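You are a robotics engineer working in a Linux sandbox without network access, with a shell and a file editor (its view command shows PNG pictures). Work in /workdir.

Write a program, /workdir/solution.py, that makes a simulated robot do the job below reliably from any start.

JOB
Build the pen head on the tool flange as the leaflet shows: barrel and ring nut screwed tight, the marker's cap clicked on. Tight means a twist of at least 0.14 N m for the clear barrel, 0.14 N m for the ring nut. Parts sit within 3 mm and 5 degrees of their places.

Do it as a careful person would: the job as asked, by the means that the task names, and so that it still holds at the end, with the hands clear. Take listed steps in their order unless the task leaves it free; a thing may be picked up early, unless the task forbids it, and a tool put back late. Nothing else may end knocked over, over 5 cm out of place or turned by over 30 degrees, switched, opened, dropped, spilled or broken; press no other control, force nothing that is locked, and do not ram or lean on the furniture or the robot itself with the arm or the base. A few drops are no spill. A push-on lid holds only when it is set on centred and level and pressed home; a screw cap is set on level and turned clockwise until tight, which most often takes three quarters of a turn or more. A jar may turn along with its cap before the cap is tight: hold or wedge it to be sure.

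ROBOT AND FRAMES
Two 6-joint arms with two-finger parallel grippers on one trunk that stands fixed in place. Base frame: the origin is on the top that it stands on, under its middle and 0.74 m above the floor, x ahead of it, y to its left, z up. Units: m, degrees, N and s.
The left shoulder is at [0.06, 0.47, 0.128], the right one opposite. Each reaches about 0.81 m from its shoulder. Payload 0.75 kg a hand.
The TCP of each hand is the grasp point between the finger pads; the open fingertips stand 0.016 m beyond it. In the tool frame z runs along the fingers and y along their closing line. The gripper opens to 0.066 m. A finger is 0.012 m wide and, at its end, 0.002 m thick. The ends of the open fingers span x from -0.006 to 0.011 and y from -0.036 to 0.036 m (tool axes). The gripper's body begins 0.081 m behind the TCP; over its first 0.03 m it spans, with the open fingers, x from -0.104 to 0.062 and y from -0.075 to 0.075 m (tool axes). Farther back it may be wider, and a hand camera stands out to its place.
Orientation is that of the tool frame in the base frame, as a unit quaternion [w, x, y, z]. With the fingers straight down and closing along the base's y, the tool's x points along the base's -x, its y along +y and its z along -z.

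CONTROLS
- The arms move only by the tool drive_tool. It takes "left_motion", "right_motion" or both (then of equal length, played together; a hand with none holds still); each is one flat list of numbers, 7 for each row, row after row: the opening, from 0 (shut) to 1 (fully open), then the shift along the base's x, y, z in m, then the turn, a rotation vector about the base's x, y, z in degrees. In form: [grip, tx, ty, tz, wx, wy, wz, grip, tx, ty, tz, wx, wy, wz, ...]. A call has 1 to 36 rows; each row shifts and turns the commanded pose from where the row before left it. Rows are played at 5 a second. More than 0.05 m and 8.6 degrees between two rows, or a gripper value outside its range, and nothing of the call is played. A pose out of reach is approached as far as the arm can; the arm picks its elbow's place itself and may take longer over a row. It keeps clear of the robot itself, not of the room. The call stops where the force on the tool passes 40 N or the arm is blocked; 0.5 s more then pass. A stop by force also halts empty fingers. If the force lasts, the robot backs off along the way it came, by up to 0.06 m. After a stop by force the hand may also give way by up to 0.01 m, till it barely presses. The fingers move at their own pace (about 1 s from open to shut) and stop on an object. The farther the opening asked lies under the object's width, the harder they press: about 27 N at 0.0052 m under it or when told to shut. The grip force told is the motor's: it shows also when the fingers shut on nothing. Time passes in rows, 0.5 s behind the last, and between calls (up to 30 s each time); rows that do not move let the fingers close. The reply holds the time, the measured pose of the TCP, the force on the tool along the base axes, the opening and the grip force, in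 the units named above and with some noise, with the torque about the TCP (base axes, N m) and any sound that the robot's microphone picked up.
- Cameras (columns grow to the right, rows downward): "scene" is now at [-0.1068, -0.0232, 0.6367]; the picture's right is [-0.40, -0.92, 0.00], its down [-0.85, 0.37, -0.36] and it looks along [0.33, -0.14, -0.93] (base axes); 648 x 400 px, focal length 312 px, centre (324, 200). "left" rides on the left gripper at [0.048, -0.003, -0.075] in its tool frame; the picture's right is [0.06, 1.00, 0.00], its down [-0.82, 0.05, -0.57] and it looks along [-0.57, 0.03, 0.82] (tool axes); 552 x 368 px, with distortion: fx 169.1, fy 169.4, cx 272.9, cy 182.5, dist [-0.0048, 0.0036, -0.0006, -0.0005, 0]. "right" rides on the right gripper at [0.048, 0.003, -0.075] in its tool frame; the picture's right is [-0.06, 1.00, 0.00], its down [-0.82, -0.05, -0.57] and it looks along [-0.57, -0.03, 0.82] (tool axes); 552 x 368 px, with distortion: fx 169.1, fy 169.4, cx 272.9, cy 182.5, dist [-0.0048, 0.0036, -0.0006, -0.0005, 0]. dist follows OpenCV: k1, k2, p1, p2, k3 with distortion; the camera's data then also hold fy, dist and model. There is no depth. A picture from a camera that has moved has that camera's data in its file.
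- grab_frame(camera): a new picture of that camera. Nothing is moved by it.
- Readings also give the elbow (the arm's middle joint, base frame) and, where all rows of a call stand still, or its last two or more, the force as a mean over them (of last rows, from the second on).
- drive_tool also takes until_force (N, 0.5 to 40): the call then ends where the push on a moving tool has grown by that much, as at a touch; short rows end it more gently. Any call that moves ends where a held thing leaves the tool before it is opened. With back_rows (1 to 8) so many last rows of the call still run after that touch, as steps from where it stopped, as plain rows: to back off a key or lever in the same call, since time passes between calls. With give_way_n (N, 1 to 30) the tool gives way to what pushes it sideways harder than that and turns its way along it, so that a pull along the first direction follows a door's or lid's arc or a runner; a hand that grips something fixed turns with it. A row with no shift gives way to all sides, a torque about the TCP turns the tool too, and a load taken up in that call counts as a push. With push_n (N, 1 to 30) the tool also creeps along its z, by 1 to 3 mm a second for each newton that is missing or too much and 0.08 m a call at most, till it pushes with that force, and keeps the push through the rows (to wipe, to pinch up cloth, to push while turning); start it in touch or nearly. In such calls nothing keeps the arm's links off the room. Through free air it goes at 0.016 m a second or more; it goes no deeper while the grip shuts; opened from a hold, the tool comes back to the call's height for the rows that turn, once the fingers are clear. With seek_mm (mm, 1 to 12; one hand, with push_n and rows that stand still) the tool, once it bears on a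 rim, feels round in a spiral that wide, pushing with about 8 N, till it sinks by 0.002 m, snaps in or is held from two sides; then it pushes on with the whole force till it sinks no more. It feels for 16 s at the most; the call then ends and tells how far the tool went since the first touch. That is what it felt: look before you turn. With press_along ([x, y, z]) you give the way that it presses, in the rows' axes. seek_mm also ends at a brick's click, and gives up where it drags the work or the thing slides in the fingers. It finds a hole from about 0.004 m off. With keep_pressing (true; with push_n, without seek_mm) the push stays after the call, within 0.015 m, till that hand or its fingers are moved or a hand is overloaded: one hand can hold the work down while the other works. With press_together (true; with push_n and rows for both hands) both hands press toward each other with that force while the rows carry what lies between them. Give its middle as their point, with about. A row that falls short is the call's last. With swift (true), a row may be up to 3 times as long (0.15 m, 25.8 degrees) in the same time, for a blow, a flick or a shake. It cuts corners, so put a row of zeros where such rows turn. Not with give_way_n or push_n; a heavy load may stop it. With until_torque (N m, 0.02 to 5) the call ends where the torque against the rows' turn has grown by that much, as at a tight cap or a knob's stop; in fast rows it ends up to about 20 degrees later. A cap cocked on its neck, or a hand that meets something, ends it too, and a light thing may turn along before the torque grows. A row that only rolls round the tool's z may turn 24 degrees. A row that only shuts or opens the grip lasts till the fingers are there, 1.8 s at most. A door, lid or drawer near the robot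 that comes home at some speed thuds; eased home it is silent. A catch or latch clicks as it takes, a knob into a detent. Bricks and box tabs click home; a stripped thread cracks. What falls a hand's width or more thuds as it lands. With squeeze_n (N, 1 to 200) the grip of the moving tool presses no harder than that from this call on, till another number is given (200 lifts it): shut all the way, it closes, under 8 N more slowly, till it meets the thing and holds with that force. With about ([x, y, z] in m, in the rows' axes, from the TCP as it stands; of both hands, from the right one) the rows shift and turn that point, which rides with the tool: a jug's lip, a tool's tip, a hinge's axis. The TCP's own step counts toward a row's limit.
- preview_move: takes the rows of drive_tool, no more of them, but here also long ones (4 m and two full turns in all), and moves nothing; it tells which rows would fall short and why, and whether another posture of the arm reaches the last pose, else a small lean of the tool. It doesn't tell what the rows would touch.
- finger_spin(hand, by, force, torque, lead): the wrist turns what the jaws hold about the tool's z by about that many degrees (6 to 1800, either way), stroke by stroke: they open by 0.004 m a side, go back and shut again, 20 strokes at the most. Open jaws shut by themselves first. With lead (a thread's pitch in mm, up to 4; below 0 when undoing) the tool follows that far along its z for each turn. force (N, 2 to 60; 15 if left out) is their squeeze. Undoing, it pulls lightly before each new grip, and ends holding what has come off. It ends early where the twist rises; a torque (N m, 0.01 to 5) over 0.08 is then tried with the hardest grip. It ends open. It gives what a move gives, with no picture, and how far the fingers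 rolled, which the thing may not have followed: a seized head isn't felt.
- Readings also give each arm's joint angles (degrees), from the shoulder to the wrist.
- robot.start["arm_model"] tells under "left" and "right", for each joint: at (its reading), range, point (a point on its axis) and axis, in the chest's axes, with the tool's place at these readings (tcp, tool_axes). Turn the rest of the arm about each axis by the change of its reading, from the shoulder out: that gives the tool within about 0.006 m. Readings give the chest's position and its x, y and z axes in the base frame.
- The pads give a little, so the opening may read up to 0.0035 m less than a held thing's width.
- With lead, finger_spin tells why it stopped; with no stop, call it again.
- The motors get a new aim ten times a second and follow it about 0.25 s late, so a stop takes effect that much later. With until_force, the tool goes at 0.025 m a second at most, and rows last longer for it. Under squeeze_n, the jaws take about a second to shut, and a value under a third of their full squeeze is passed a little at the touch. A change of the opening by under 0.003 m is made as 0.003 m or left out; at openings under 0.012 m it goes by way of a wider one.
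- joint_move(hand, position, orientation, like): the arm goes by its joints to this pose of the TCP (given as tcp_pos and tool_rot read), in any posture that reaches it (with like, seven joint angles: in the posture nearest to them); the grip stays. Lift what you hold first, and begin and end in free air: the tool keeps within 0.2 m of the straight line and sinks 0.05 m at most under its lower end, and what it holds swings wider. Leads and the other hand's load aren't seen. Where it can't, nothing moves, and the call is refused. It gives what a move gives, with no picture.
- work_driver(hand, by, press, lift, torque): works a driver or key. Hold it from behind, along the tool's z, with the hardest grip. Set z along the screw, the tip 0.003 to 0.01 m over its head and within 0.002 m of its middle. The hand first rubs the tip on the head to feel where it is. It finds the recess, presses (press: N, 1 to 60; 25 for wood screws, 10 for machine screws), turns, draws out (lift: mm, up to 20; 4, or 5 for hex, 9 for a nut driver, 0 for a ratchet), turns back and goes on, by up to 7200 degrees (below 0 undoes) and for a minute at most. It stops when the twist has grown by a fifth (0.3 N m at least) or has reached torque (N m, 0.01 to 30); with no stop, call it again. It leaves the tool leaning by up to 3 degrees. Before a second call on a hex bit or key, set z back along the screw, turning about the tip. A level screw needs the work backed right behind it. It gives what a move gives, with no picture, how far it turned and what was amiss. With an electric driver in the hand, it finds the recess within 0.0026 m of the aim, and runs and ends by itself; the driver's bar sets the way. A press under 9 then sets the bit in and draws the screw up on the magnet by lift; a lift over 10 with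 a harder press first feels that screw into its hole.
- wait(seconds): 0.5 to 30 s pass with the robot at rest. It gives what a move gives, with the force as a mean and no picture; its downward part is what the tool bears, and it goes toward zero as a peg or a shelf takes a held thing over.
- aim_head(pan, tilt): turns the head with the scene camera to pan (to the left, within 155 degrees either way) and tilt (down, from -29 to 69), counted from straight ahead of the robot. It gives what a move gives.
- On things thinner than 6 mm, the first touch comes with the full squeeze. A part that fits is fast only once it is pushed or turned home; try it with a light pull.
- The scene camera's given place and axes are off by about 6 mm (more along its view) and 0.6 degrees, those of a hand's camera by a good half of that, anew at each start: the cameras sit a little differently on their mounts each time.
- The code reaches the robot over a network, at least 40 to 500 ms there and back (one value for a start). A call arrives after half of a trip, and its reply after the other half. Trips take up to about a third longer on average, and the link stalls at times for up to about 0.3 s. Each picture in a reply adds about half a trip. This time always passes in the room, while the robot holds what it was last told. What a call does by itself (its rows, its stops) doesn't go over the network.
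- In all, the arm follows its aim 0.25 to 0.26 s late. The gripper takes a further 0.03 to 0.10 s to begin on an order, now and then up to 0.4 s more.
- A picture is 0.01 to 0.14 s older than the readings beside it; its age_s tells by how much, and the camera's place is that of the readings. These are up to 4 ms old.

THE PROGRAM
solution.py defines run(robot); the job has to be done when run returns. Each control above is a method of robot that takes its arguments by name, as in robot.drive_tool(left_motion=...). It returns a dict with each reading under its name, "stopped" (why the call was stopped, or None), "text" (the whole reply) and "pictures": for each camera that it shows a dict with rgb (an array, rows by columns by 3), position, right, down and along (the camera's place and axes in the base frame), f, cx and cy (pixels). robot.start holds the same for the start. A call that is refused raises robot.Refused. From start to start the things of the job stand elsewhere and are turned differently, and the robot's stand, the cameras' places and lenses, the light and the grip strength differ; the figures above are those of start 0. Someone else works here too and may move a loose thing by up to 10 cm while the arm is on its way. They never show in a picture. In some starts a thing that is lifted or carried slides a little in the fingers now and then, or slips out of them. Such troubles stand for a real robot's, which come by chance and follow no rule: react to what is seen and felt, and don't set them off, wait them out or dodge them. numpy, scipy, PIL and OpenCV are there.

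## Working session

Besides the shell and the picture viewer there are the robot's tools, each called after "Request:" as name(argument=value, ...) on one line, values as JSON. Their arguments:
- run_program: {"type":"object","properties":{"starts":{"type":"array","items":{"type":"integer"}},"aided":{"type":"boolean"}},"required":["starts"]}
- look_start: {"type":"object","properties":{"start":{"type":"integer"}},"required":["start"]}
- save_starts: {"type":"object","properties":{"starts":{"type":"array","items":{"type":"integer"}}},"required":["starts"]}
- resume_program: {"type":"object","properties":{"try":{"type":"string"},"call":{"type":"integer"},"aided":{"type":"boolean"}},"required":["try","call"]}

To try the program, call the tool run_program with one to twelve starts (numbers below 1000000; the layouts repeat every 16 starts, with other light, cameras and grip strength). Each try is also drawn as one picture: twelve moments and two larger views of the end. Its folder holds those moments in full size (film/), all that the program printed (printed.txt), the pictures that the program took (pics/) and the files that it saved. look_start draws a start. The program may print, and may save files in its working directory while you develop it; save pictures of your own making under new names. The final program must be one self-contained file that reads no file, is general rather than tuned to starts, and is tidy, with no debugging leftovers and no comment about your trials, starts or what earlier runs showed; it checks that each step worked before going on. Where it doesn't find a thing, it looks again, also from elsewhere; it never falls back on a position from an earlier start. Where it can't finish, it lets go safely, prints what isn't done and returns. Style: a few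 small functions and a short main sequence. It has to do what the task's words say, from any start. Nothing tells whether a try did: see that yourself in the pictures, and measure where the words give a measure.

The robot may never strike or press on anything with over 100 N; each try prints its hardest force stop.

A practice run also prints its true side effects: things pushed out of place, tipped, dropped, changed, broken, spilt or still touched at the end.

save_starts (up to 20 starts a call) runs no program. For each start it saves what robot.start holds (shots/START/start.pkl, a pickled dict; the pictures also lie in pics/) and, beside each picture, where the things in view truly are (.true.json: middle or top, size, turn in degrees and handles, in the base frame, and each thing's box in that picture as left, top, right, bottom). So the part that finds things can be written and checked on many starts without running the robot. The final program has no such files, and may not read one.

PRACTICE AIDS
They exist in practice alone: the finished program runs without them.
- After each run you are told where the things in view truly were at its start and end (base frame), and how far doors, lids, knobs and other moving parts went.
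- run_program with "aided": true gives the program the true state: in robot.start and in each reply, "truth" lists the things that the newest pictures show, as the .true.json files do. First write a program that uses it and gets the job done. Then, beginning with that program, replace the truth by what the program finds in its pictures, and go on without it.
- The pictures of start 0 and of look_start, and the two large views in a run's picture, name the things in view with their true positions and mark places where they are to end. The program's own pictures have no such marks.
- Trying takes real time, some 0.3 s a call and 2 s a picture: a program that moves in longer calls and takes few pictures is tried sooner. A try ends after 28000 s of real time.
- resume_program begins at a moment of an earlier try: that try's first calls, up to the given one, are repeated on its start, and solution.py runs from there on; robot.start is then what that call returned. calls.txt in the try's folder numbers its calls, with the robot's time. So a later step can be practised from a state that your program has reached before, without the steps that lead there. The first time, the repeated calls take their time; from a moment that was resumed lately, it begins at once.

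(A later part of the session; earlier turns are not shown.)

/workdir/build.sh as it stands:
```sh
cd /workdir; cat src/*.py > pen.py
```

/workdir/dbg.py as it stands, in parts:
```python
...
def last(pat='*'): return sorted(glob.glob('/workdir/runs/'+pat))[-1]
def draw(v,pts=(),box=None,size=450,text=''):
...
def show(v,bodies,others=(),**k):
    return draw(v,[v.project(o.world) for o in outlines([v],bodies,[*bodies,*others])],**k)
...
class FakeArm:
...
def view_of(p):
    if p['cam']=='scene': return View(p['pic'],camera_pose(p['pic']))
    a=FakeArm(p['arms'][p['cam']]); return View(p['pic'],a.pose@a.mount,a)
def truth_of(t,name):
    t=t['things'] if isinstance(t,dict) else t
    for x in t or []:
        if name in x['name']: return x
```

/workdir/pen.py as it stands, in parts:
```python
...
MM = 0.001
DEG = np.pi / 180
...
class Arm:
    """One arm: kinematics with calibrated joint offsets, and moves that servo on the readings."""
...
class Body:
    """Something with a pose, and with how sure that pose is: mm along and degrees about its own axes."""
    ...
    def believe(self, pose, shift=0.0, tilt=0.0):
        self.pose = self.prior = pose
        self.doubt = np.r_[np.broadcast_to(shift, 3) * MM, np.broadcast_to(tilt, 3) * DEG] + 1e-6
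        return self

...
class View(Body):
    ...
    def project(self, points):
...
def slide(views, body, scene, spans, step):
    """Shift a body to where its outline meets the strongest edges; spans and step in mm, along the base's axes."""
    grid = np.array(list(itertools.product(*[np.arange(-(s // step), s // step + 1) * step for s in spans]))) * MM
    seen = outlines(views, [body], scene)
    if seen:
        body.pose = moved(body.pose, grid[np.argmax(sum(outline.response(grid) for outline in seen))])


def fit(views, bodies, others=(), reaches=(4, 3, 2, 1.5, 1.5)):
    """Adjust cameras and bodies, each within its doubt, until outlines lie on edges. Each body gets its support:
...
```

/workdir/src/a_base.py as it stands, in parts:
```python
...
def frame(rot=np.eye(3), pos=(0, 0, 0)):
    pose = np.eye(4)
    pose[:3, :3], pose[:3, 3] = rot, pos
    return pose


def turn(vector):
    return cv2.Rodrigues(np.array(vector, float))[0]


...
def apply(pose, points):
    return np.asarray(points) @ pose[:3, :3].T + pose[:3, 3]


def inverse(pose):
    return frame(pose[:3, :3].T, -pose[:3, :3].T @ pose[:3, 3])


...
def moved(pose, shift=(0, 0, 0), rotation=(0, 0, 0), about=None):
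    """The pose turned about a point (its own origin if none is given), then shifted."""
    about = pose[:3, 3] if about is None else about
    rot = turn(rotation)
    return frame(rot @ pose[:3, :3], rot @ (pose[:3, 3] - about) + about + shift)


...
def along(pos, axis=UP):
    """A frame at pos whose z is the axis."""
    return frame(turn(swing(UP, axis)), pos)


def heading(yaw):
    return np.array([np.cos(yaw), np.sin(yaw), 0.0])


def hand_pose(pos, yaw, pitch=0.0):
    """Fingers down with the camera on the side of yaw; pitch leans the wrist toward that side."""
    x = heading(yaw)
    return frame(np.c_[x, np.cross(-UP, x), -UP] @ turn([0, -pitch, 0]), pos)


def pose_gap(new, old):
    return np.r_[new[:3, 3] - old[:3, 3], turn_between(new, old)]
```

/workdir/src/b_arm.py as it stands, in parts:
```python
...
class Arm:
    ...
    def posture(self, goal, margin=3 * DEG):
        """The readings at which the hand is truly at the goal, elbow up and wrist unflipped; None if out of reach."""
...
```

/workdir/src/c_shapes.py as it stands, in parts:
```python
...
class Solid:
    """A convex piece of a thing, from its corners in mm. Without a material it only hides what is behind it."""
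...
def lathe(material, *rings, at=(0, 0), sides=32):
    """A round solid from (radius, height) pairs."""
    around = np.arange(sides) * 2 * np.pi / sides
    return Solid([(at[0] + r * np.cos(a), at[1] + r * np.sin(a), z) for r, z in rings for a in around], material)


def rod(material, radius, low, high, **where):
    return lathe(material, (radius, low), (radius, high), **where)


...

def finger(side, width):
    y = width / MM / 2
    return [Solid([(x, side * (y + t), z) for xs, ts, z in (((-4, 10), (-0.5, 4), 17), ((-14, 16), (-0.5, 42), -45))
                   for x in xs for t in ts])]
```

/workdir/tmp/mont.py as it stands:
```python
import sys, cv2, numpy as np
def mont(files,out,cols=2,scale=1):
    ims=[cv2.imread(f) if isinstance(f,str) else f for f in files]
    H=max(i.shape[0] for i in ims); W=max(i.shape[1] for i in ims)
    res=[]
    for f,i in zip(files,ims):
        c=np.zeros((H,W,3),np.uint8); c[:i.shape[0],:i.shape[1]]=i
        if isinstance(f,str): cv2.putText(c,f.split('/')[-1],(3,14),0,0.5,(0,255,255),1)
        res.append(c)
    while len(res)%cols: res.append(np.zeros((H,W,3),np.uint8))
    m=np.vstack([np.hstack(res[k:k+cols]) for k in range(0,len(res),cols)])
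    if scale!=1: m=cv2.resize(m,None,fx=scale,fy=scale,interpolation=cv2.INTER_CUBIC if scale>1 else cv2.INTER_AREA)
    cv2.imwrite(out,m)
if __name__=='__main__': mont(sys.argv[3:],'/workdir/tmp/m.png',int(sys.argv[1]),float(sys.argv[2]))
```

View /workdir/start0/pics/000_scene.png

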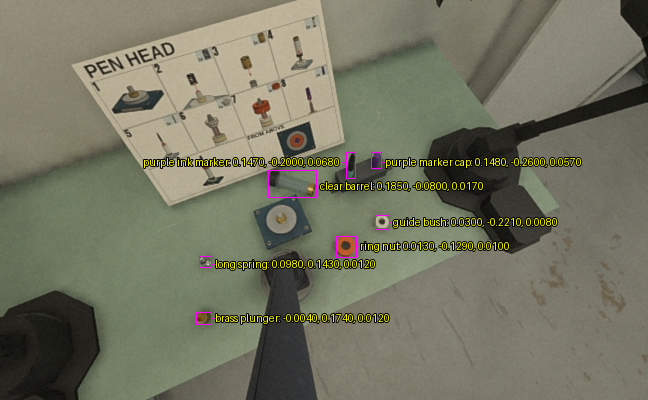

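```bash
cd /workdir && cat tmp/t8.py; cat runs/008_start12/out.txt; python -c "
from dbg import *
L=pickle.load(open('runs/008_start12/log.pkl','rb'))
print([(i,p['cam'],p['tag']) for i,p in enumerate(L['pics'])])
print(L['start']['truth'])
"
```

```text
import sys; sys.path[:0]=['/workdir']
from dbg import *
D=pickle.load(open(last('008*')+'/log.pkl','rb'))
P=D['pics']; idx=[i for i,p in enumerate(P) if p['tag'].split()[-1:] in (['show'],['hand'])]
def z(k,x,y,h):
    # montage coords
    v=view_of(P[idx[k]]); X=(x-(k%5)*348.5)/.85+70; Y=(y-(k//5)*312.8)/.85
    im=draw(v,box=(551-X,367-Y,h),size=360); return im[::-1,::-1].copy()
ims=[z(2,860,110,90),z(1,520,110,90),z(0,180,110,90),z(4,1570,95,22),z(5,175,485,25),z(7,872,410,25),z(9,1578,505,65),z(11,525,770,45),z(13,1232,785,25),z(14,1575,715,25),z(15,178,1120,35),z(19,1578,1110,35),z(20,182,1360,25),z(22,866,1420,35),z(24,1573,1365,55),z(25,175,1745,95)]
for p in P:
    if p['tag'] in('nut down','nut shut'): ims.append(draw(view_of(p),box=(276,184,150),size=360)); print(p['arms']['right']['pose'][:3,3])
for p in P:
    if p['tag'] in('ink hover','cap hover'): l=p
    if p['tag'] in('ink down','cap down'): ims.append(draw(view_of(l),box=(276,134,90),size=360))
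mont(ims,'/workdir/tmp/m.png',5)
for c in D['calls']:
    if c[3] in('nut hover',) and c[0]=='drive_tool': print(c[2]['right_tcp_pos'],c[2]['text'][:150] if not c[2]['text'].startswith('clock') else '')
12 [122.42 -29.28   0.  ]
[-0.36  0.04  0.89 -1.4   0.44 -0.26] [ 52.1   -3.64 -75.13]
[ 0.53  0.8  -0.32 -1.75 -1.34  0.96] [ 44.14   3.43 -75.41]
spring 0.0162 13.5
plunger 0.02 13.7
ink 0.0122 12.5
bush 0.0276 13.2
nut 0.0 7.9
cap 0.017 13.4
barrel 0.0284 13.3
[(0, 'scene', ''), (1, 'left', 'cal'), (2, 'left', 'cal'), (3, 'left', 'cal'), (4, 'left', 'cal'), (5, 'left', 'cal'), (6, 'left', 'cal'), (7, 'right', 'cal'), (8, 'right', 'cal'), (9, 'right', 'cal'), (10, 'right', 'cal'), (11, 'right', 'cal'), (12, 'right', 'cal'), (13, 'left', 'fing'), (14, 'left', 'fing'), (15, 'left', 'fing'), (16, 'left', 'fing'), (17, 'right', 'fing'), (18, 'right', 'fing'), (19, 'right', 'fing'), (20, 'right', 'fing'), (21, 'left', 'hand'), (22, 'left', 'hand'), (23, 'left', 'hand'), (24, 'left', 'spring hover'), (25, 'left', 'spring hover'), (26, 'left', 'spring down'), (27, 'left', 'spring shut'), (28, 'left', 'spring up'), (29, 'right', 'spring show'), (30, 'right', 'spring show'), (31, 'left', 'spring show'), (32, 'left', 'plunger hover'), (33, 'left', 'plunger hover'), (34, 'left', 'plunger down'), (35, 'left', 'plunger shut'), (36, 'left', 'plunger up'), (37, 'right', 'plunger show'), (38, 'right', 'plunger show'), (39, 'left', 'plunger show'), (40, 'right', 'ink hover'), (41, 'right', 'ink hover'), (42, 'right', 'ink down'), (43, 'right', 'ink shut'), (44, 'right', 'ink up'), (45, 'left', 'ink show'), (46, 'left', 'ink show'), (47, 'left', 'ink show'), (48, 'right', 'ink show'), (49, 'right', 'bush hover'), (50, 'right', 'bush hover'), (51, 'right', 'bush down'), (52, 'right', 'bush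 shut'), (53, 'right', 'bush up'), (54, 'left', 'bush show'), (55, 'left', 'bush show'), (56, 'right', 'bush show'), (57, 'right', 'nut hover'), (58, 'right', 'nut hover'), (59, 'right', 'nut down'), (60, 'right', 'nut shut'), (61, 'right', 'nut up'), (62, 'left', 'nut show'), (63, 'left', 'nut show'), (64, 'right', 'nut show'), (65, 'right', 'cap hover'), (66, 'right', 'cap hover'), (67, 'right', 'cap down'), (68, 'right', 'cap shut'), (69, 'right', 'cap up'), (70, 'left', 'cap show'), (71, 'left', 'cap show'), (72, 'right', 'cap show'), (73, 'left', 'barrel hover'), (74, 'left', 'barrel hover'), (75, 'left', 'barrel down'), (76, 'left', 'barrel shut'), (77, 'left', 'barrel up'), (78, 'right', 'barrel show'), (79, 'right', 'barrel show'), (80, 'right', 'barrel show'), (81, 'left', 'barrel show')]
[{'name': 'long spring', 'centre': [0.103, 0.12, 0.012], 'size': [0.017, 0.016, 0.024], 'yaw': 70.0, 'tilt': 0, 'foot_top_z': [0.0, 0.024]}, {'name': 'brass plunger', 'centre': [-0.037, 0.196, 0.012], 'size': [0.021, 0.021, 0.024], 'yaw': -159.0, 'tilt': 0, 'foot_top_z': [0.0, 0.024]}, {'name': 'purple ink marker', 'centre': [0.147, -0.2, 0.068], 'size': [0.013, 0.013, 0.128], 'yaw': -90.0, 'tilt': 0, 'foot_top_z': [0.004, 0.132]}, {'name': 'guide bush', 'centre': [0.066, -0.181, 0.008], 'size': [0.029, 0.029, 0.016], 'yaw': -101.0, 'tilt': 0, 'foot_top_z': [0.0, 0.016]}, {'name': 'clear barrel', 'centre': [0.074, 0.207, 0.017], 'size': [0.036, 0.036, 0.1], 'yaw': 46.0, 'tilt': 92, 'foot_top_z': [-0.003, 0.037]}, {'name': 'ring nut', 'centre': [0.022, -0.096, 0.01], 'size': [0.04, 0.04, 0.02], 'yaw': 87.0, 'tilt': 0, 'foot_top_z': [0.0, 0.02]}, {'name': 'purple marker cap', 'centre': [0.148, -0.26, 0.057], 'size': [0.015, 0.017, 0.046], 'yaw': -90.0, 'tilt': 0, 'foot_top_z': [0.034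, 0.08]}, {'name': 'leaflet', 'centre': [0.339, -0.045, 0.133], 'size': [0.42, 0.193, 0.265], 'yaw': -91.0, 'tilt': 0, 'foot_top_z': [0.0, 0.265]}]
```

View /workdir/tmp/m.png

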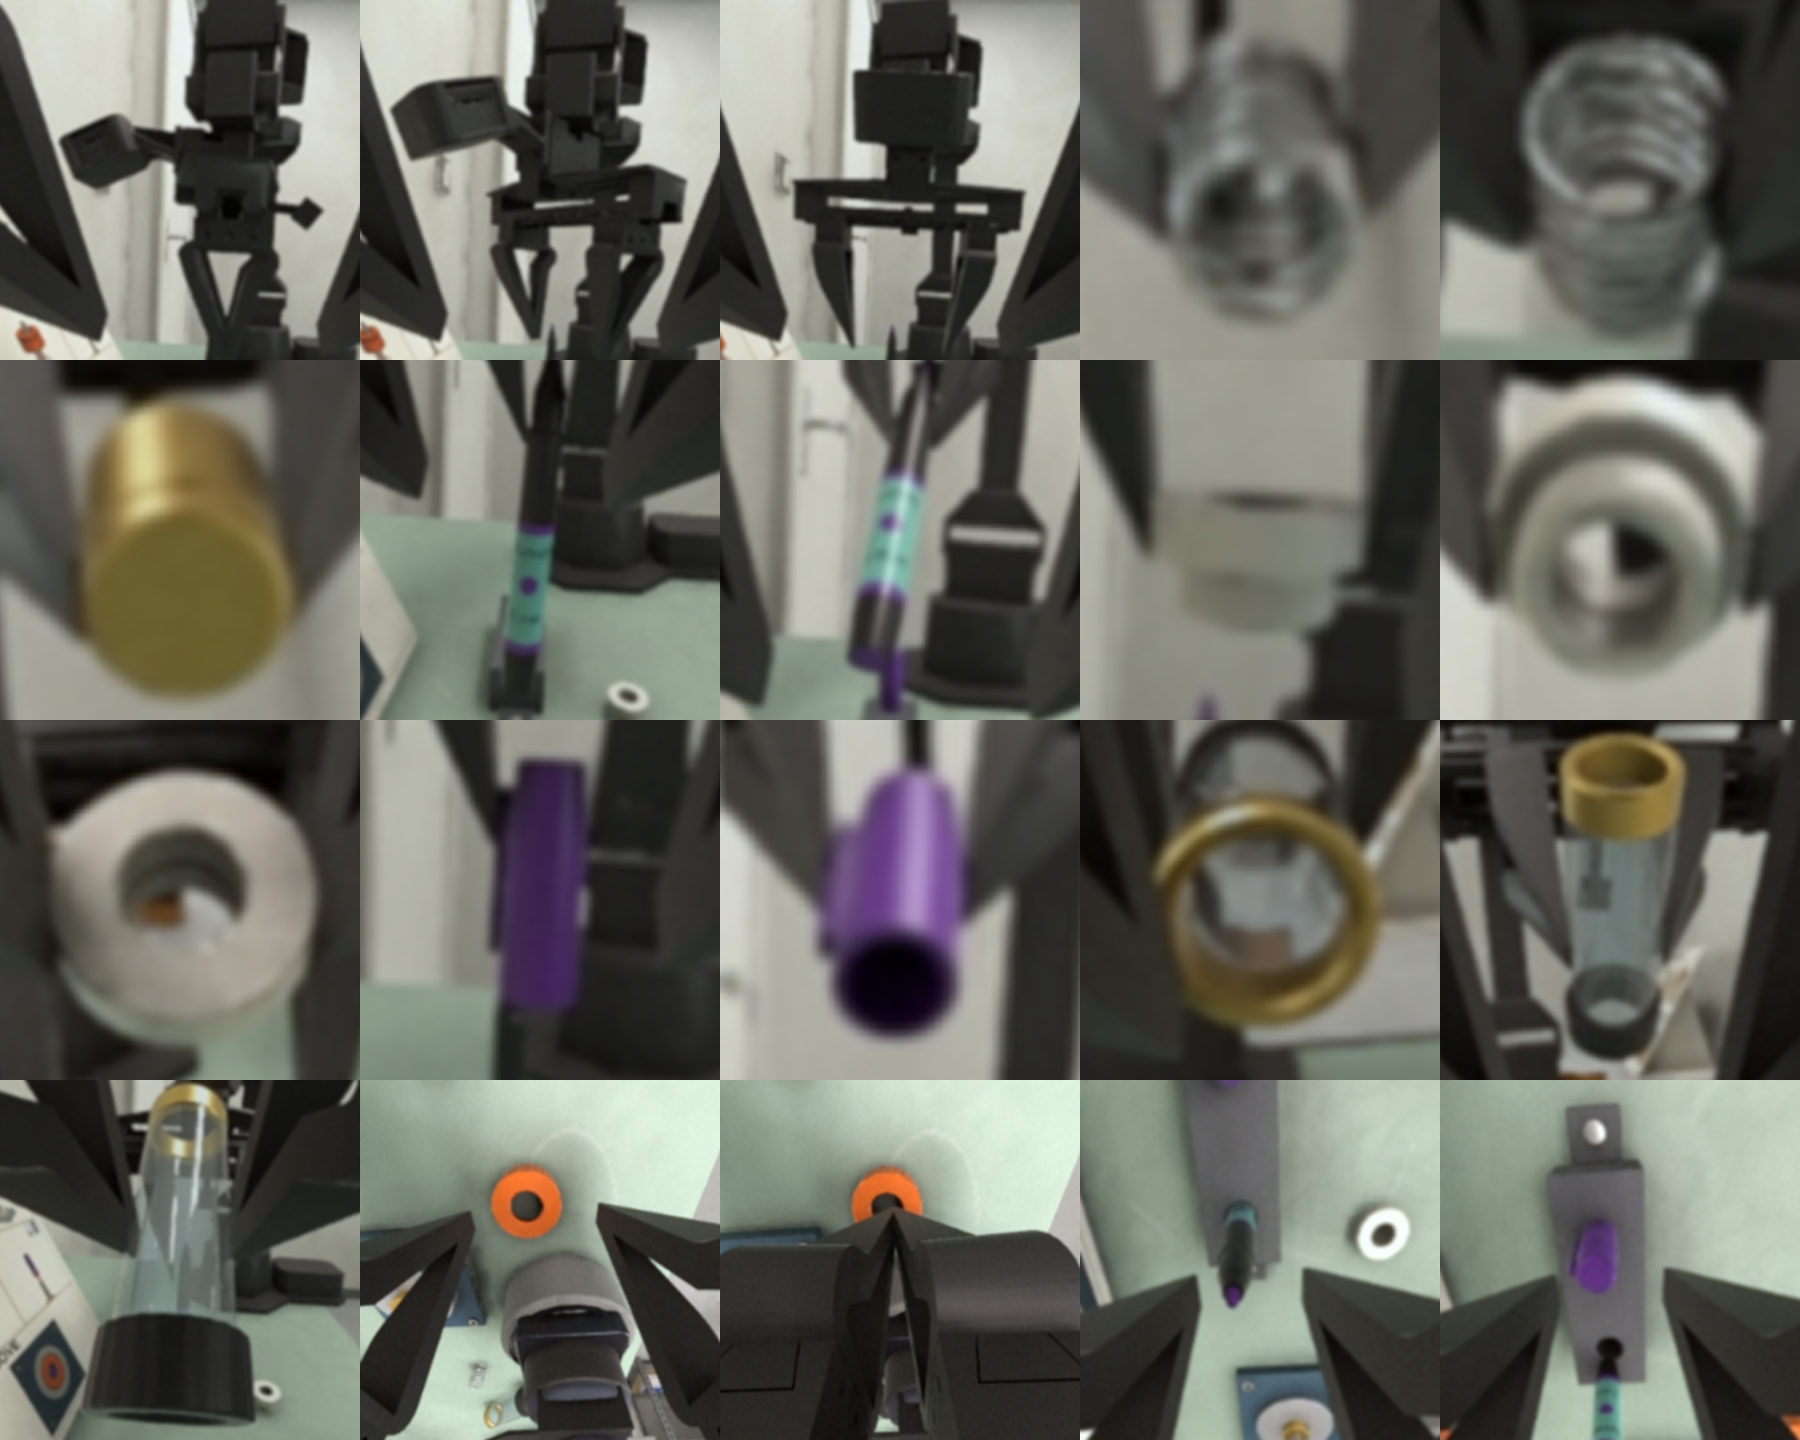

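```bash
cd /workdir && cat > tmp/t9.py <<'E'
import sys; sys.path[:0]=['/workdir']
from dbg import *
D=pickle.load(open(last('008*')+'/log.pkl','rb')); P=D['pics']
ims=[]
for i in (16,13,14,15):
    v=view_of(P[i]); im=np.clip(255*(v.image/255)**0.6,0,255).astype(np.uint8)[:,:,::-1]
    im=cv2.resize(im,None,fx=1.6,fy=1.6,interpolation=cv2.INTER_CUBIC)
    for x in range(0,552,50): cv2.putText(im,str(x),(int(x*1.6),10),0,0.35,(0,0,255)); cv2.line(im,(int(x*1.6),0),(int(x*1.6),600),(0,0,255) if 0 else (80,80,160),1)
    for y in range(0,368,50): cv2.putText(im,str(y),(0,int(y*1.6)),0,0.35,(0,0,255)); cv2.line(im,(0,int(y*1.6)),(900,int(y*1.6)),(80,80,160),1)
    ims.append(im); print(v.arm.width)
mont(ims,'tmp/m.png',2)
import json
for s in range(16):
    t=json.load(open(f'shots/{s}/pics/000_scene.true.json')); t=t['things'] if isinstance(t,dict) else t
    print(s,' '.join(f"{x['name'].split()[-1][:4]}({x['centre'][0]*1000:.0f},{x['centre'][1]*1000:.0f}"+(f",y{x['yaw']:.0f}" if x['name'].split()[-1] in('barrel','leaflet') else '')+")" for x in t))
R=Arm(type('r',(),dict(start=D['start'])),'right')
print((R.points*1000).round(), R.tool[:3,3]*1000, np.degrees(R.limits).T)
for y in(-0.03,0.02):
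    print(y,[(z,None if (q:=R.posture(hand_pose([0.12,y,z],-90*DEG))) is None else int(q[2]/DEG)) for z in (0.1,0.15,0.2,0.22,0.24,0.25,0.26,0.28,0.3)])
E
python tmp/t9.py
```

```text
0.066
0.04
0.02
0.0
0 spri(98,143) plun(-4,174) mark(147,-200) bush(30,-221) barr(185,-80,y-49) nut(13,-129) cap(148,-260)
1 spri(79,-71) plun(139,134) mark(147,-150) bush(5,-121) barr(180,-63,y93) nut(181,-323) cap(148,-210)
2 spri(76,318) plun(147,220) mark(147,-200) bush(68,-232) barr(73,184,y60) nut(-7,-216) cap(148,-260) leaf(310,-43,y-95)
3 spri(165,144) plun(74,177) mark(147,-200) bush(160,-130) barr(57,-162,y-147) nut(-33,-190) cap(148,-260) leaf(338,-30,y-90)
4 spri(86,-136) plun(139,176) mark(147,-200) bush(62,-274) barr(46,136,y-32) nut(64,-189) cap(148,-260) leaf(293,11,y-85)
5 spri(192,109) plun(39,226) mark(147,-200) bush(198,-8) barr(168,-94,y17) nut(35,-188) cap(148,-260) leaf(336,-40,y-91)
6 spri(54,278) plun(-56,161) mark(147,-150) bush(13,-188) barr(105,93,y-8) nut(-14,-103) cap(148,-210) leaf(312,-102,y-91)
7 spri(190,-111) plun(-45,-203) mark(147,-200) bush(164,51) barr(36,162,y-52) nut(3,-125) cap(148,-260) leaf(323,-16,y-90)
8 spri(77,-105) plun(-33,165) mark(147,-150) bush(189,-186) barr(190,8,y-97) nut(185,135) cap(148,-210) leaf(344,49,y-92)
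9 spri(135,184) plun(88,107) mark(147,-200) bush(158,81) barr(88,-150,y-65) nut(108,-358) cap(148,-260) leaf(348,-10,y-89)
10 spri(33,201) plun(81,-203) mark(147,-200) bush(205,42) barr(105,96,y-65) nut(205,-326) cap(148,-260) leaf(345,-27,y-91)
11 spri(23,102) plun(48,261) mark(147,-200) bush(-28,-84) barr(111,109,y160) nut(53,-167) cap(148,-260)
12 spri(103,120) plun(-37,196) mark(147,-200) bush(66,-181) barr(74,207,y46) nut(22,-96) cap(148,-260) leaf(339,-45,y-91)
13 spri(11,160) plun(14,115) mark(147,-200) bush(264,-279) barr(95,-117,y156) nut(155,76) cap(148,-260) leaf(322,-3,y-91)
14 spri(105,-66) plun(2,330) mark(147,-150) bush(-23,-243) barr(95,154,y130) nut(278,-219) cap(148,-210)
15 spri(196,-140) plun(42,92) mark(147,-200) bush(103,-133) barr(156,187,y-65) nut(-2,-105) cap(148,-260) leaf(348,-51,y-89)
[[  60. -470.   80.]
 [  60. -470.  128.]
 [ 100. -423.  428.]
 [ 226. -279.  486.]
 [ 288. -206.  515.]
 [ 287. -208.  410.]] [ 285.4 -209.3  315.5] [[-175. -104.    2. -175. -105. -175.]
 [ 175.   70.  178.  175.  126.  175.]]
-0.03 [(0.1, 87), (0.15, 81), (0.2, 72), (0.22, 68), (0.24, 64), (0.25, 61), (0.26, 58), (0.28, 52), (0.3, 45)]
0.02 [(0.1, 72), (0.15, 64), (0.2, 54), (0.22, 48), (0.24, 42), (0.25, 38), (0.26, 33), (0.28, None), (0.3, None)]
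```

View /workdir/tmp/m.png

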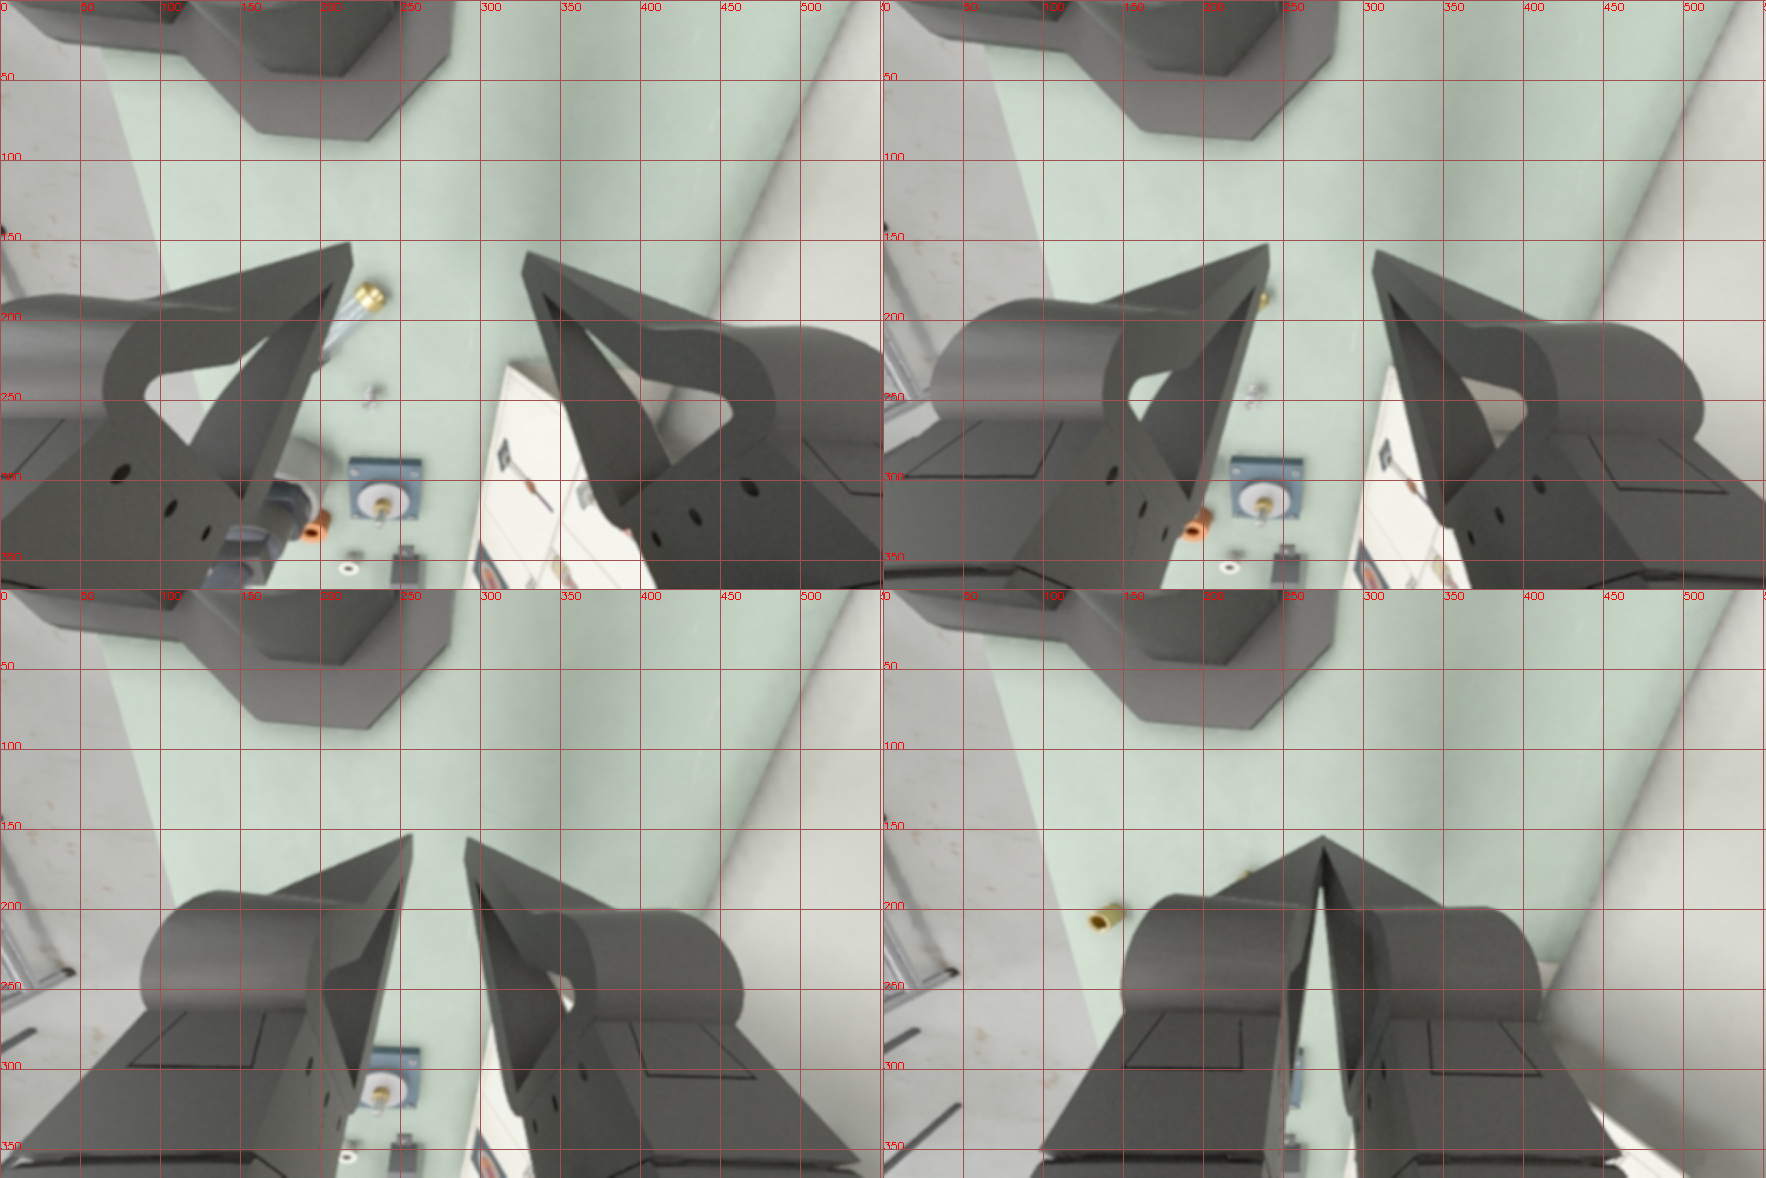

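```bash
cd /workdir && cat > tmp/t9.py <<'E'
import sys; sys.path[:0]=['/workdir']
from dbg import *
D=pickle.load(open(last('008*')+'/log.pkl','rb')); P=D['pics']
V={66:view_of(P[16]),40:view_of(P[13]),20:view_of(P[14]),0:view_of(P[15])}
pts={'tip':(-1,{66:(218,151),40:(240,152),20:(257,153),0:(274,154)}),'tip2':(-1,{66:(220,166),40:(241,166),20:(257,167)}),
'innerbase':(-1,{66:(151,311),40:(191,311),20:(221,312),0:(251,313)}),'bulgetop':(-1,{66:(30,184),40:(92,187),20:(137,189),0:(182,191)}),
'bulgeout':(-1,{40:(35,262),20:(92,262),0:(148,265)}),'baseout':(-1,{20:(10,355),0:(100,354)}),'bulgein':(-1,{66:(66,262),40:(139,262),20:(194,264),0:(248,266)}),
'rtip':(1,{66:(329,157),40:(308,156),20:(291,155),0:(274,154)}),'rtip2':(1,{66:(325,171),40:(305,170),20:(290,169)}),'rinner':(1,{66:(388,315),40:(350,314),20:(322,314),0:(293,314)}),
'rbulgeout':(1,{40:(513,275),20:(459,272),0:(405,268)}),'rbaseout':(1,{20:(540,357),0:(459,357)})}
for k,(s,o) in pts.items():
    def e(x): return np.concatenate([V[w].project(apply(V[w].arm.pose,np.array([x[0],s*(x[1]+w/2),x[2]])*MM))-p for w,p in o.items()])
    r=least_squares(e,[0,0,0]); print(k,r.x,np.abs(r.fun).max())
E
python tmp/t9.py
```

```text
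tip [ 8.17 -0.27 17.07] 0.186150670868102
tip2 [-1.71 -0.22 17.45] 0.554287867921829
innerbase [-17.22   6.93 -53.56] 0.7524352882608696
bulgetop [ 26.79  23.11 -43.96] 0.5288044105230654
bulgeout [ 19.62  25.47 -57.59] 0.9939032812357027
baseout [ 21.37  23.38 -69.87] 0.9685094309677424
bulgein [ 20.39   6.51 -57.83] 0.9179296832628552
rtip [ 8.47  0.37 15.96] 0.30654265757522126
rtip2 [-3.07  1.33 19.07] 0.23220318608079538
rinner [-16.41   7.23 -54.11] 0.7225225600634531
rbulgeout [ 23.57  21.61 -59.83] 2.2264709736052737
rbaseout [ 24.1   20.93 -70.49] 1.5645342062786654
```

```bash
cd /workdir && python - <<'E'
import re
s=open('src/c_shapes.py').read()
i=s.index('def finger(')
s=s[:i]+'''def finger(side, width):
    sections = (((-2.5, 8.8), (-0.3, 2), 17.5), ((-17, 27.5), (5.5, 24), -44), ((-18, 23), (6, 25), -80))
    return [Solid([(x, side * (width / MM / 2 + y), z) for xs, ys, z in sections for x in xs for y in ys])]
'''
open('src/c_shapes.py','w').write(s)
E
sh build.sh
cat > tmp/pfit.py <<'E'
import sys; sys.path[:0]=['/workdir']
from dbg import *
def weights(o,solids):
    C=np.vstack([s.corners for s in solids]); W=np.zeros((len(o.points),len(C))); k=0; segs=[]
    for s in solids:
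        if s.material:
            px=o.view.project(apply(o.body.pose,s.corners)); r=cv2.convexHull(px.astype(np.float32),returnPoints=False)[:,0]+k
            segs+=list(zip(r,np.roll(r,-1)))
        k+=len(s.corners)
    a,b=np.array(segs).T; d=C[b]-C[a]
    t=np.clip(np.einsum('nsk,sk->ns',o.points[:,None]-C[a],d)/((d*d).sum(1)+1e-18),0,1)
    e=np.linalg.norm(o.points[:,None]-C[a]-t[...,None]*d,axis=2); j=e.argmin(1); n=np.arange(len(j))
    W[n,a[j]]+=1-t[n,j]; W[n,b[j]]+=t[n,j]; return W
def pfit(maker,p0,sig,groups,rounds=(3,2,1.5,1.5)):
    """groups: (views, body, others)"""
    p=np.array(p0,float); sig=np.array(sig,float)
    for reach in rounds:
        S=maker(*p); data=[]
        for V,b,oth in groups:
            b.solids=S; seen=fit(V,[b],oth,reaches=(reach,reach))
            data.append([(o,weights(o,S)) for o in seen if o.body is b])
        C0=np.vstack([s.corners for s in S]); J=[(np.vstack([s.corners for s in maker(*(p+0.05*e))])-C0)/0.05 for e in np.eye(len(p))]
        def err(x):
            C=C0+np.tensordot(x[:len(p)],J,1); out=[(p+x[:len(p)]-p0)/sig]
            for (V,b,oth),dd,g in zip(groups,data,x[len(p):].reshape(-1,6)):
                pose=moved(b.pose,g[:3]*MM,g[3:]*DEG); out.append(np.kron(np.eye(2),b.prior[:3,:3].T)@pose_gap(pose,b.prior)/b.doubt)
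                for o,W in dd: out.append(o.trust*2*np.sum((o.view.project(apply(pose,W@C))-o.edges)*o.normals,1))
            return np.concatenate(out)
        r=least_squares(err,np.zeros(len(p)+6*len(groups)),loss='soft_l1',f_scale=0.7,max_nfev=15); p=p+r.x[:len(p)]
    S=maker(*p)
    for V,b,oth in groups: b.solids=S; fit(V,[b],oth,reaches=(1.5,1.5))
    return p
E
cat > tmp/t10.py <<'E'
from pfit import *
D=pickle.load(open(last('008*')+'/log.pkl','rb')); P=D['pics']; T=D['start']['truth']
def V(*i): return [view_of(P[k]).believe(view_of(P[k]).pose,0.4,0.2) for k in i]
def table(name,solids,idx,z=0):
    c=np.array(truth_of(T,name)['centre']); b=Body(solids,frame(pos=(c[0],c[1],z))); v=V(*idx); slide(v,b,[b],(8,8,0),0.5); b.believe(b.pose,(3,3,0.7),0.3); return (v,b,[])
def held(solids,idx,hand,depth):
    a=FakeArm(P[idx[0]]['arms'][hand]); b=Body(solids,a.pose@frame(turn([np.pi,0,0]),(0.002,0,depth))); v=V(*idx); oth=[Body(finger(s,a.width),a.pose) for s in(1,-1)]
    slide(v,b,[b,*oth],(5,5,5),1); b.believe(b.pose,4,(5,5,0)); return (v,b,oth)
ims=[]
def go(name,mk,p0,sig,G):
    p=pfit(mk,p0,sig,G); print(name,p,[round(g[1].support,2) for g in G],[(g[1].place*1000).round(1) for g in G[:1]])
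    for v,b,o in G:
        for w in v: 
            try: ims.append(show(w,[b],o,size=300,text=name))
            except ValueError: pass
mk=lambda r,h,rh:[rod('brass',r,0,h),rod('hole',rh,h,h+.1)]; p0=(10.5,24,7); S=mk(*p0)
go('plunger',mk,p0,(1,.3,1),[table('plunger',S,(32,33,34)),held(S,(37,),'left',0.026),held(S,(38,39),'left',0.026)])
mk=lambda r,h,rh,r2,h2:[rod('white',r2,0,h2),rod('white',r,h2,h),rod('hole',rh,h,h+.1)]; p0=(14.5,16,7.3,11,8); S=mk(*p0)
go('bush',mk,p0,(1,.3,1,1,1),[table('bush',S,(49,50,51)),held(S,(54,),'right',0.022),held(S,(55,56),'right',0.022)])
mk=lambda r,h,rh:[rod('orange',r,0,h),rod('hole',rh,h,h+.1)]; p0=(20,20,8.5); S=mk(*p0)
go('nut',mk,p0,(1,.3,1),[table('nut',S,(57,58,59))])
mk=lambda r,r2,h:[lathe('purple',(r,0),(r2,h))]; p0=(7.5,6.5,46); S=mk(*p0)
go('cap',mk,p0,(1,1,.3),[table('cap',S,(65,66,67),0.034),held(S,(70,),'right',0.046),held(S,(71,72),'right',0.046)])
mont(ims,'/workdir/tmp/m.png',6)
E
cd tmp && python t10.py
```

```text
plunger [10.42 23.94  7.23] [np.float32(0.74), np.float32(0.73), np.float32(0.78)] [array([-35.7, 194.2,  -2.1])]
bush [14.5  16.    7.28 11.    8.  ] [np.float32(0.9), np.float32(0.28), np.float32(0.6)] [array([  70.6, -179.6,   -1.9])]
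nut [20.13 19.98  9.23] [np.float32(0.96)] [array([ 26.6, -95.3,  -1.7])]
cap [ 7.6   6.36 45.73] [np.float32(0.84), np.float32(0.74), np.float32(0.59)] [array([ 152.4, -259.4,   32.9])]
```

View /workdir/tmp/m.png

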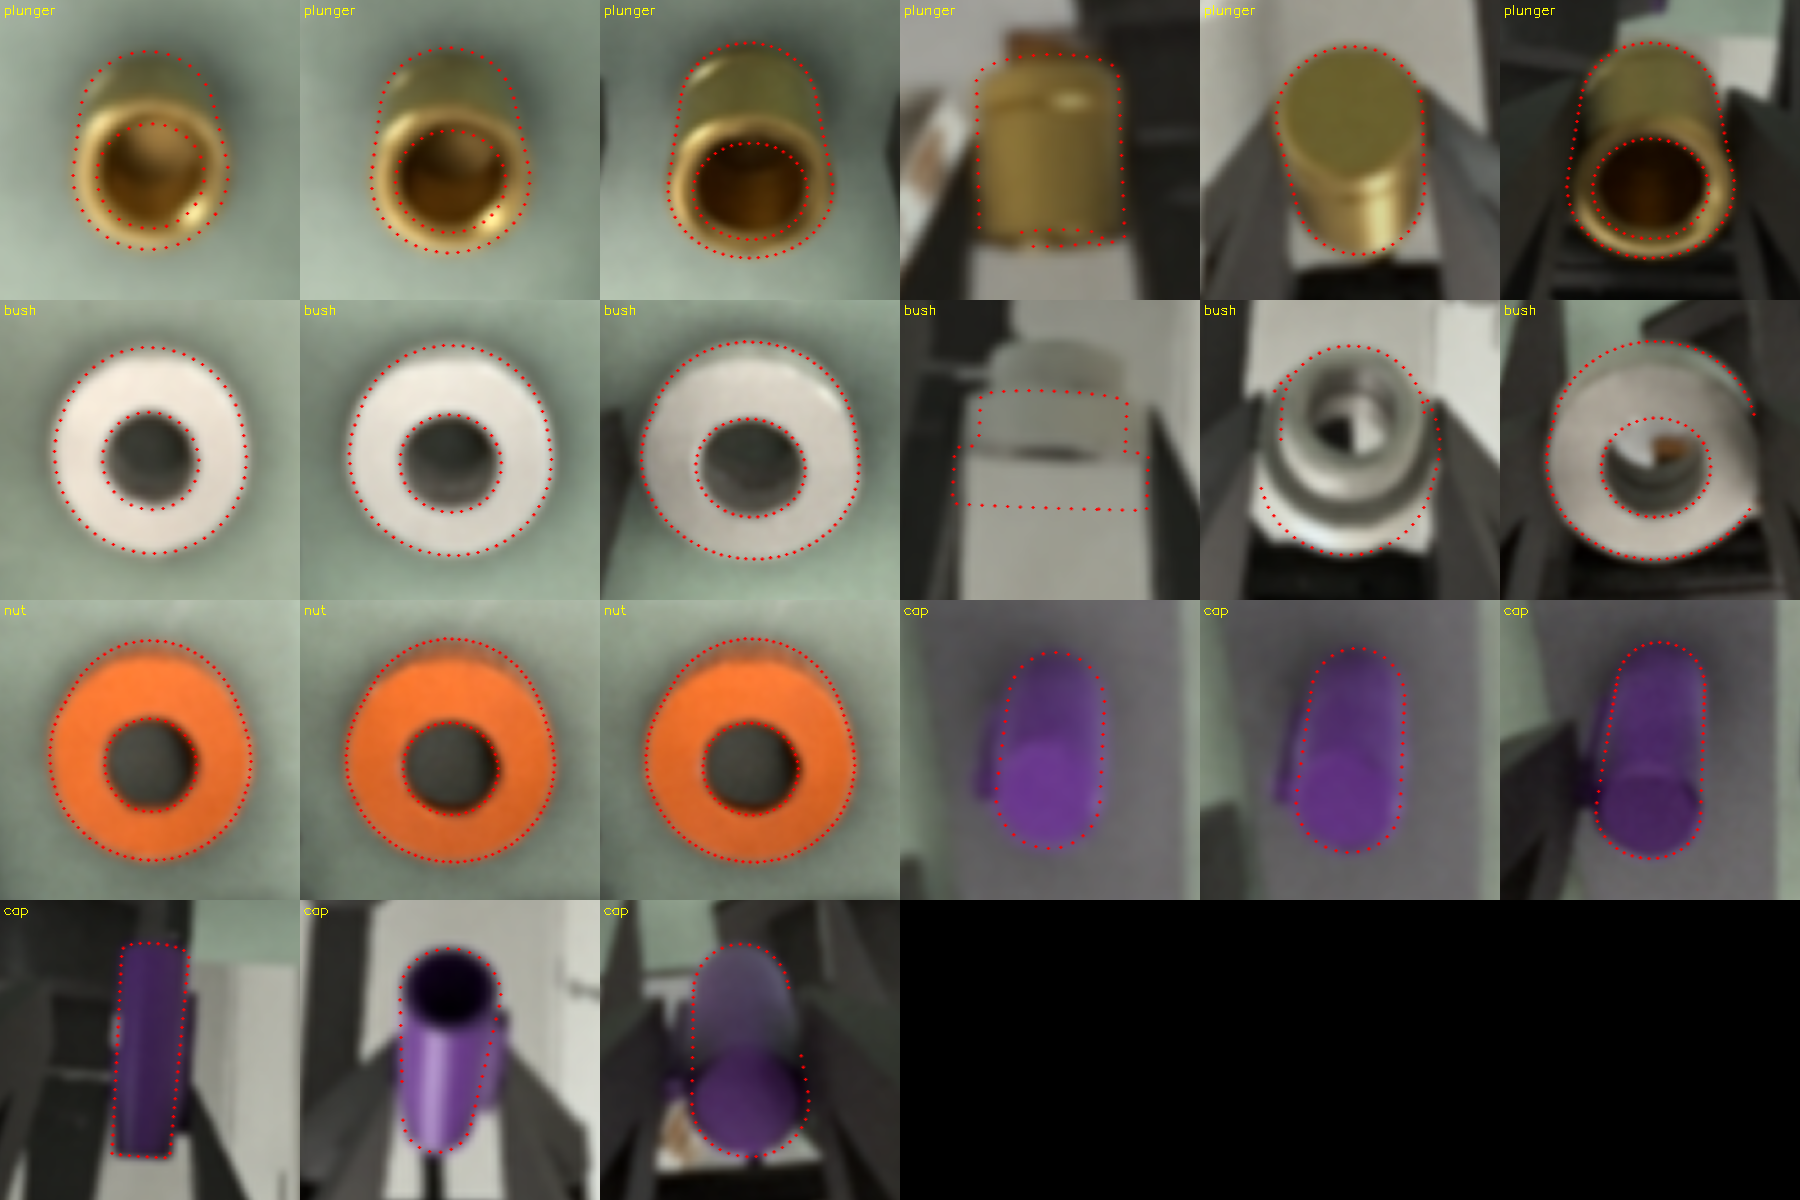

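```bash
cd /workdir/tmp && python - <<'E'
s=open('t10.py').read()
s=s[:s.index("mk=lambda r,h,rh:[rod('brass'")]
s+='''
mk=lambda r,a,b,c,rc,d,rt,e:[rod('purple',r-.3,0,e),rod('black',r,e,a-2),rod('teal',r,a,b),rod('black',r,b+2,c),lathe('black',(r-.5,c),(rc,d)),lathe('purple',(rc-.5,d),(rt,128))]; p0=(6.5,24,66,104,3,121,1,3); S=mk(*p0)
g=held(S,(45,46),'right',0.106); g[1].believe(moved(g[1].pose,rotation=(0,4*DEG,0),about=g[1].at(0.09)),4,(5,5,0))
G=[table('ink',S,(40,41,42),0.002),g]
go('marker',mk,p0,(.5,3,3,3,1,2,1,1),G)
mk=lambda r,h,r2,h2:[rod('black',r,0,h),rod('brass',r2,h2,100)]; p0=(18,16,15.3,88); S=mk(*p0)
t=truth_of(T,'barrel'); d=heading(t['yaw']*DEG); d[2]=-0.03; c=np.array(t['centre'])
b=Body(S,along(c-0.05*d,d)); v=V(73,74,75); slide(v,b,[b],(8,8,0),0.5); b.believe(b.pose,3,(3,3,0)); fit(v,[b]); G=[(v,b,[])]
inh=inverse(v[2].arm.pose)@b.pose
for idx in ((78,79),(80,81)):
    a=FakeArm(P[idx[0]]['arms']['left']); b=Body(S,a.pose@inh); v=V(*idx); oth=[Body(finger(s,a.width),a.pose) for s in(1,-1)]
    slide(v,b,[b,*oth],(5,5,5),1); b.believe(b.pose,4,(5,5,0)); G.append((v,b,oth))
go('barrel',mk,p0,(1,2,1,2),G)
S=[rod('black',8.2,0,24)]
for k in (24,25,26,27,28):
    v=view_of(P[k]); b=Body(S,frame(pos=(0.106,0.119,-0.002))); px=v.project(b.at(0.012)) if k<28 else px; ims.append(draw(v,box=(*px,30),size=300))
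mont(ims,'/workdir/tmp/m.png',6)
'''
open('t11.py','w').write(s)
E
python t11.py
```

```text
marker [  6.27  24.07  65.81 104.     3.02 121.19   1.01   2.87] [np.float32(0.58), np.float32(0.42)] [array([ 152.9, -199.2,    1.9])]
barrel [18.   16.   15.29 88.  ] [np.float32(0.8), np.float32(0.44), np.float32(0.83)] [array([ 39.3, 173.9,  14.3])]
```

View /workdir/tmp/m.png

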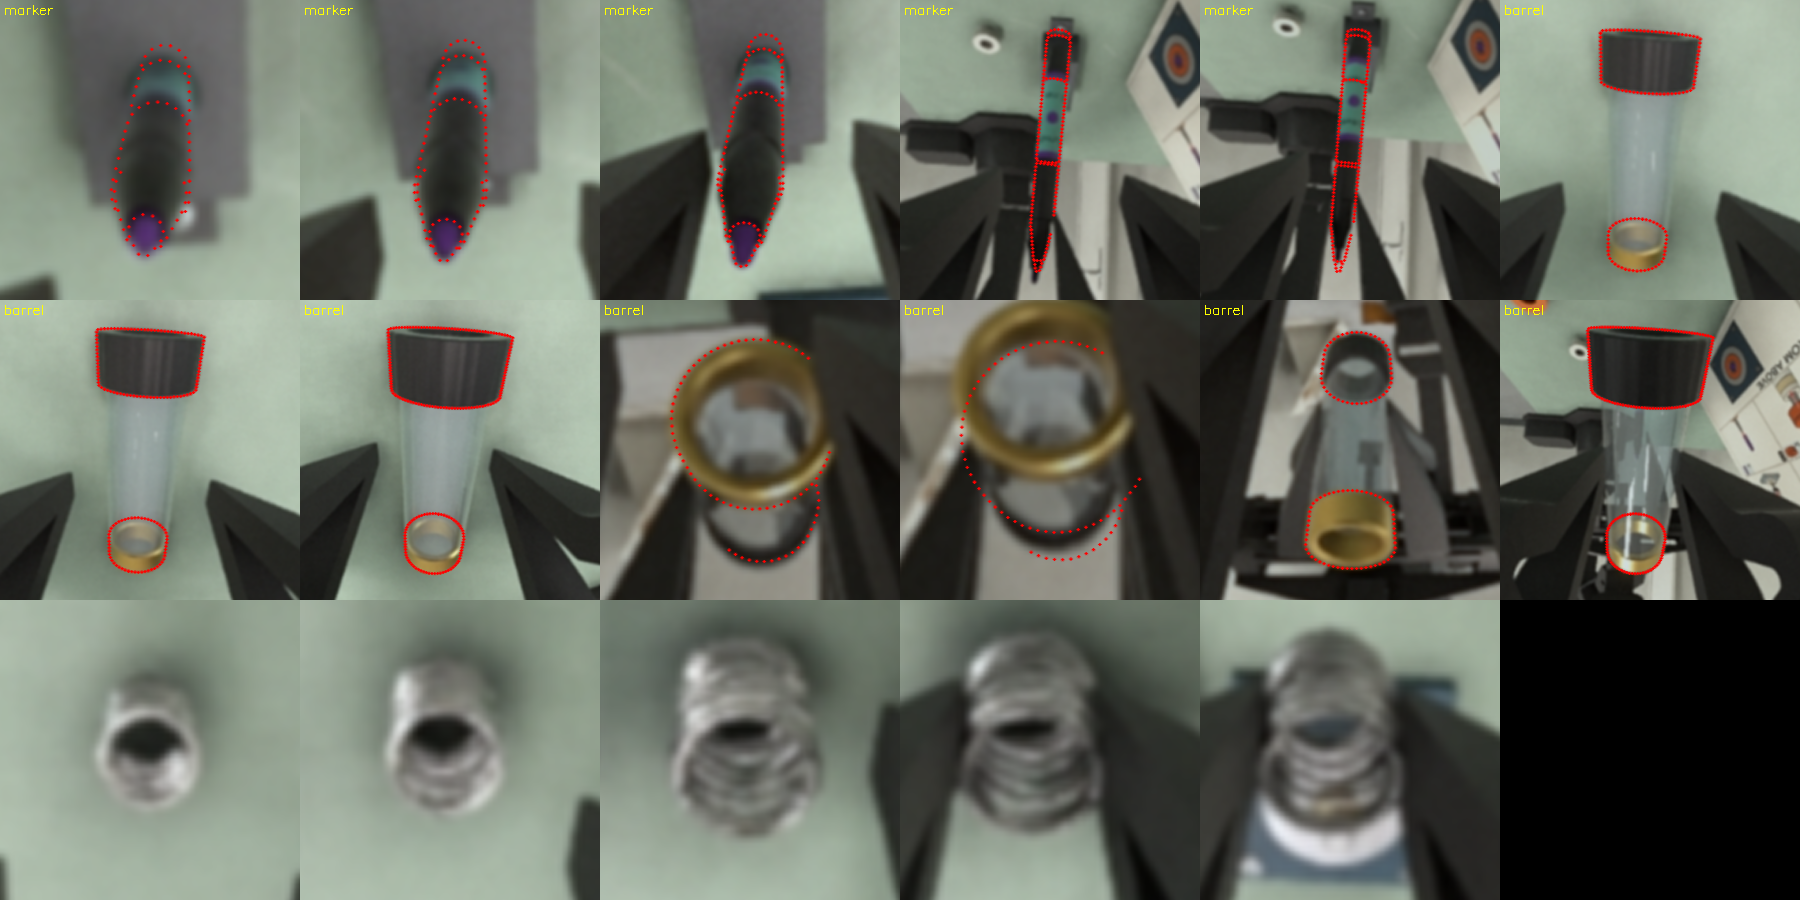

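```bash
cd /workdir/tmp && cat > t12.py <<'E'
from pfit import *
D=pickle.load(open(last('008*')+'/log.pkl','rb')); P=D['pics']
B=[((-26,28),(-76,76),(-112,-80)),((-40,32),(-30,30),(-230,-112)),((-106,-55),(-26,26),(-140,-85)),((-60,-30),(-15,15),(-140,-112)),((25,62),(-12,12),(-90,-62))]
ims=[]
for k in (21,22,23):
    v=view_of(P[k]); a=FakeArm(P[k]['arms']['right']); pts=[]
    for b in B:
        C=np.array(list(itertools.product(*b)))*MM; L=[C[i]+(C[j]-C[i])*t for i in range(8) for j in range(i) if bin(i^j).count('1')==1 for t in np.linspace(0,1,14)]
        pts.append(v.project(apply(a.pose,np.array(L))))
    v.image=255*(v.image/255)**0.55
    ims.append(draw(v,pts,box=(*v.project(apply(a.pose,[0,0,-0.11])),125),size=640)[::-1,::-1])
mont(ims,'m.png',3)
R=Arm(type('r',(),dict(start=D['start'])),'right'); print(apply(inverse(R.tool),R.points)*1000, R.axes[5]@R.tool[:3,:3])
E
python t12.py
```

```text
[[ 223.24 -255.98  242.33]
 [ 223.88 -256.71  194.34]
 [ 187.41 -214.84 -106.45]
 [  62.38  -71.61 -168.61]
 [  -0.13    0.06 -199.74]
 [  -0.03    0.05  -95.02]] [0. 0. 1.]
```

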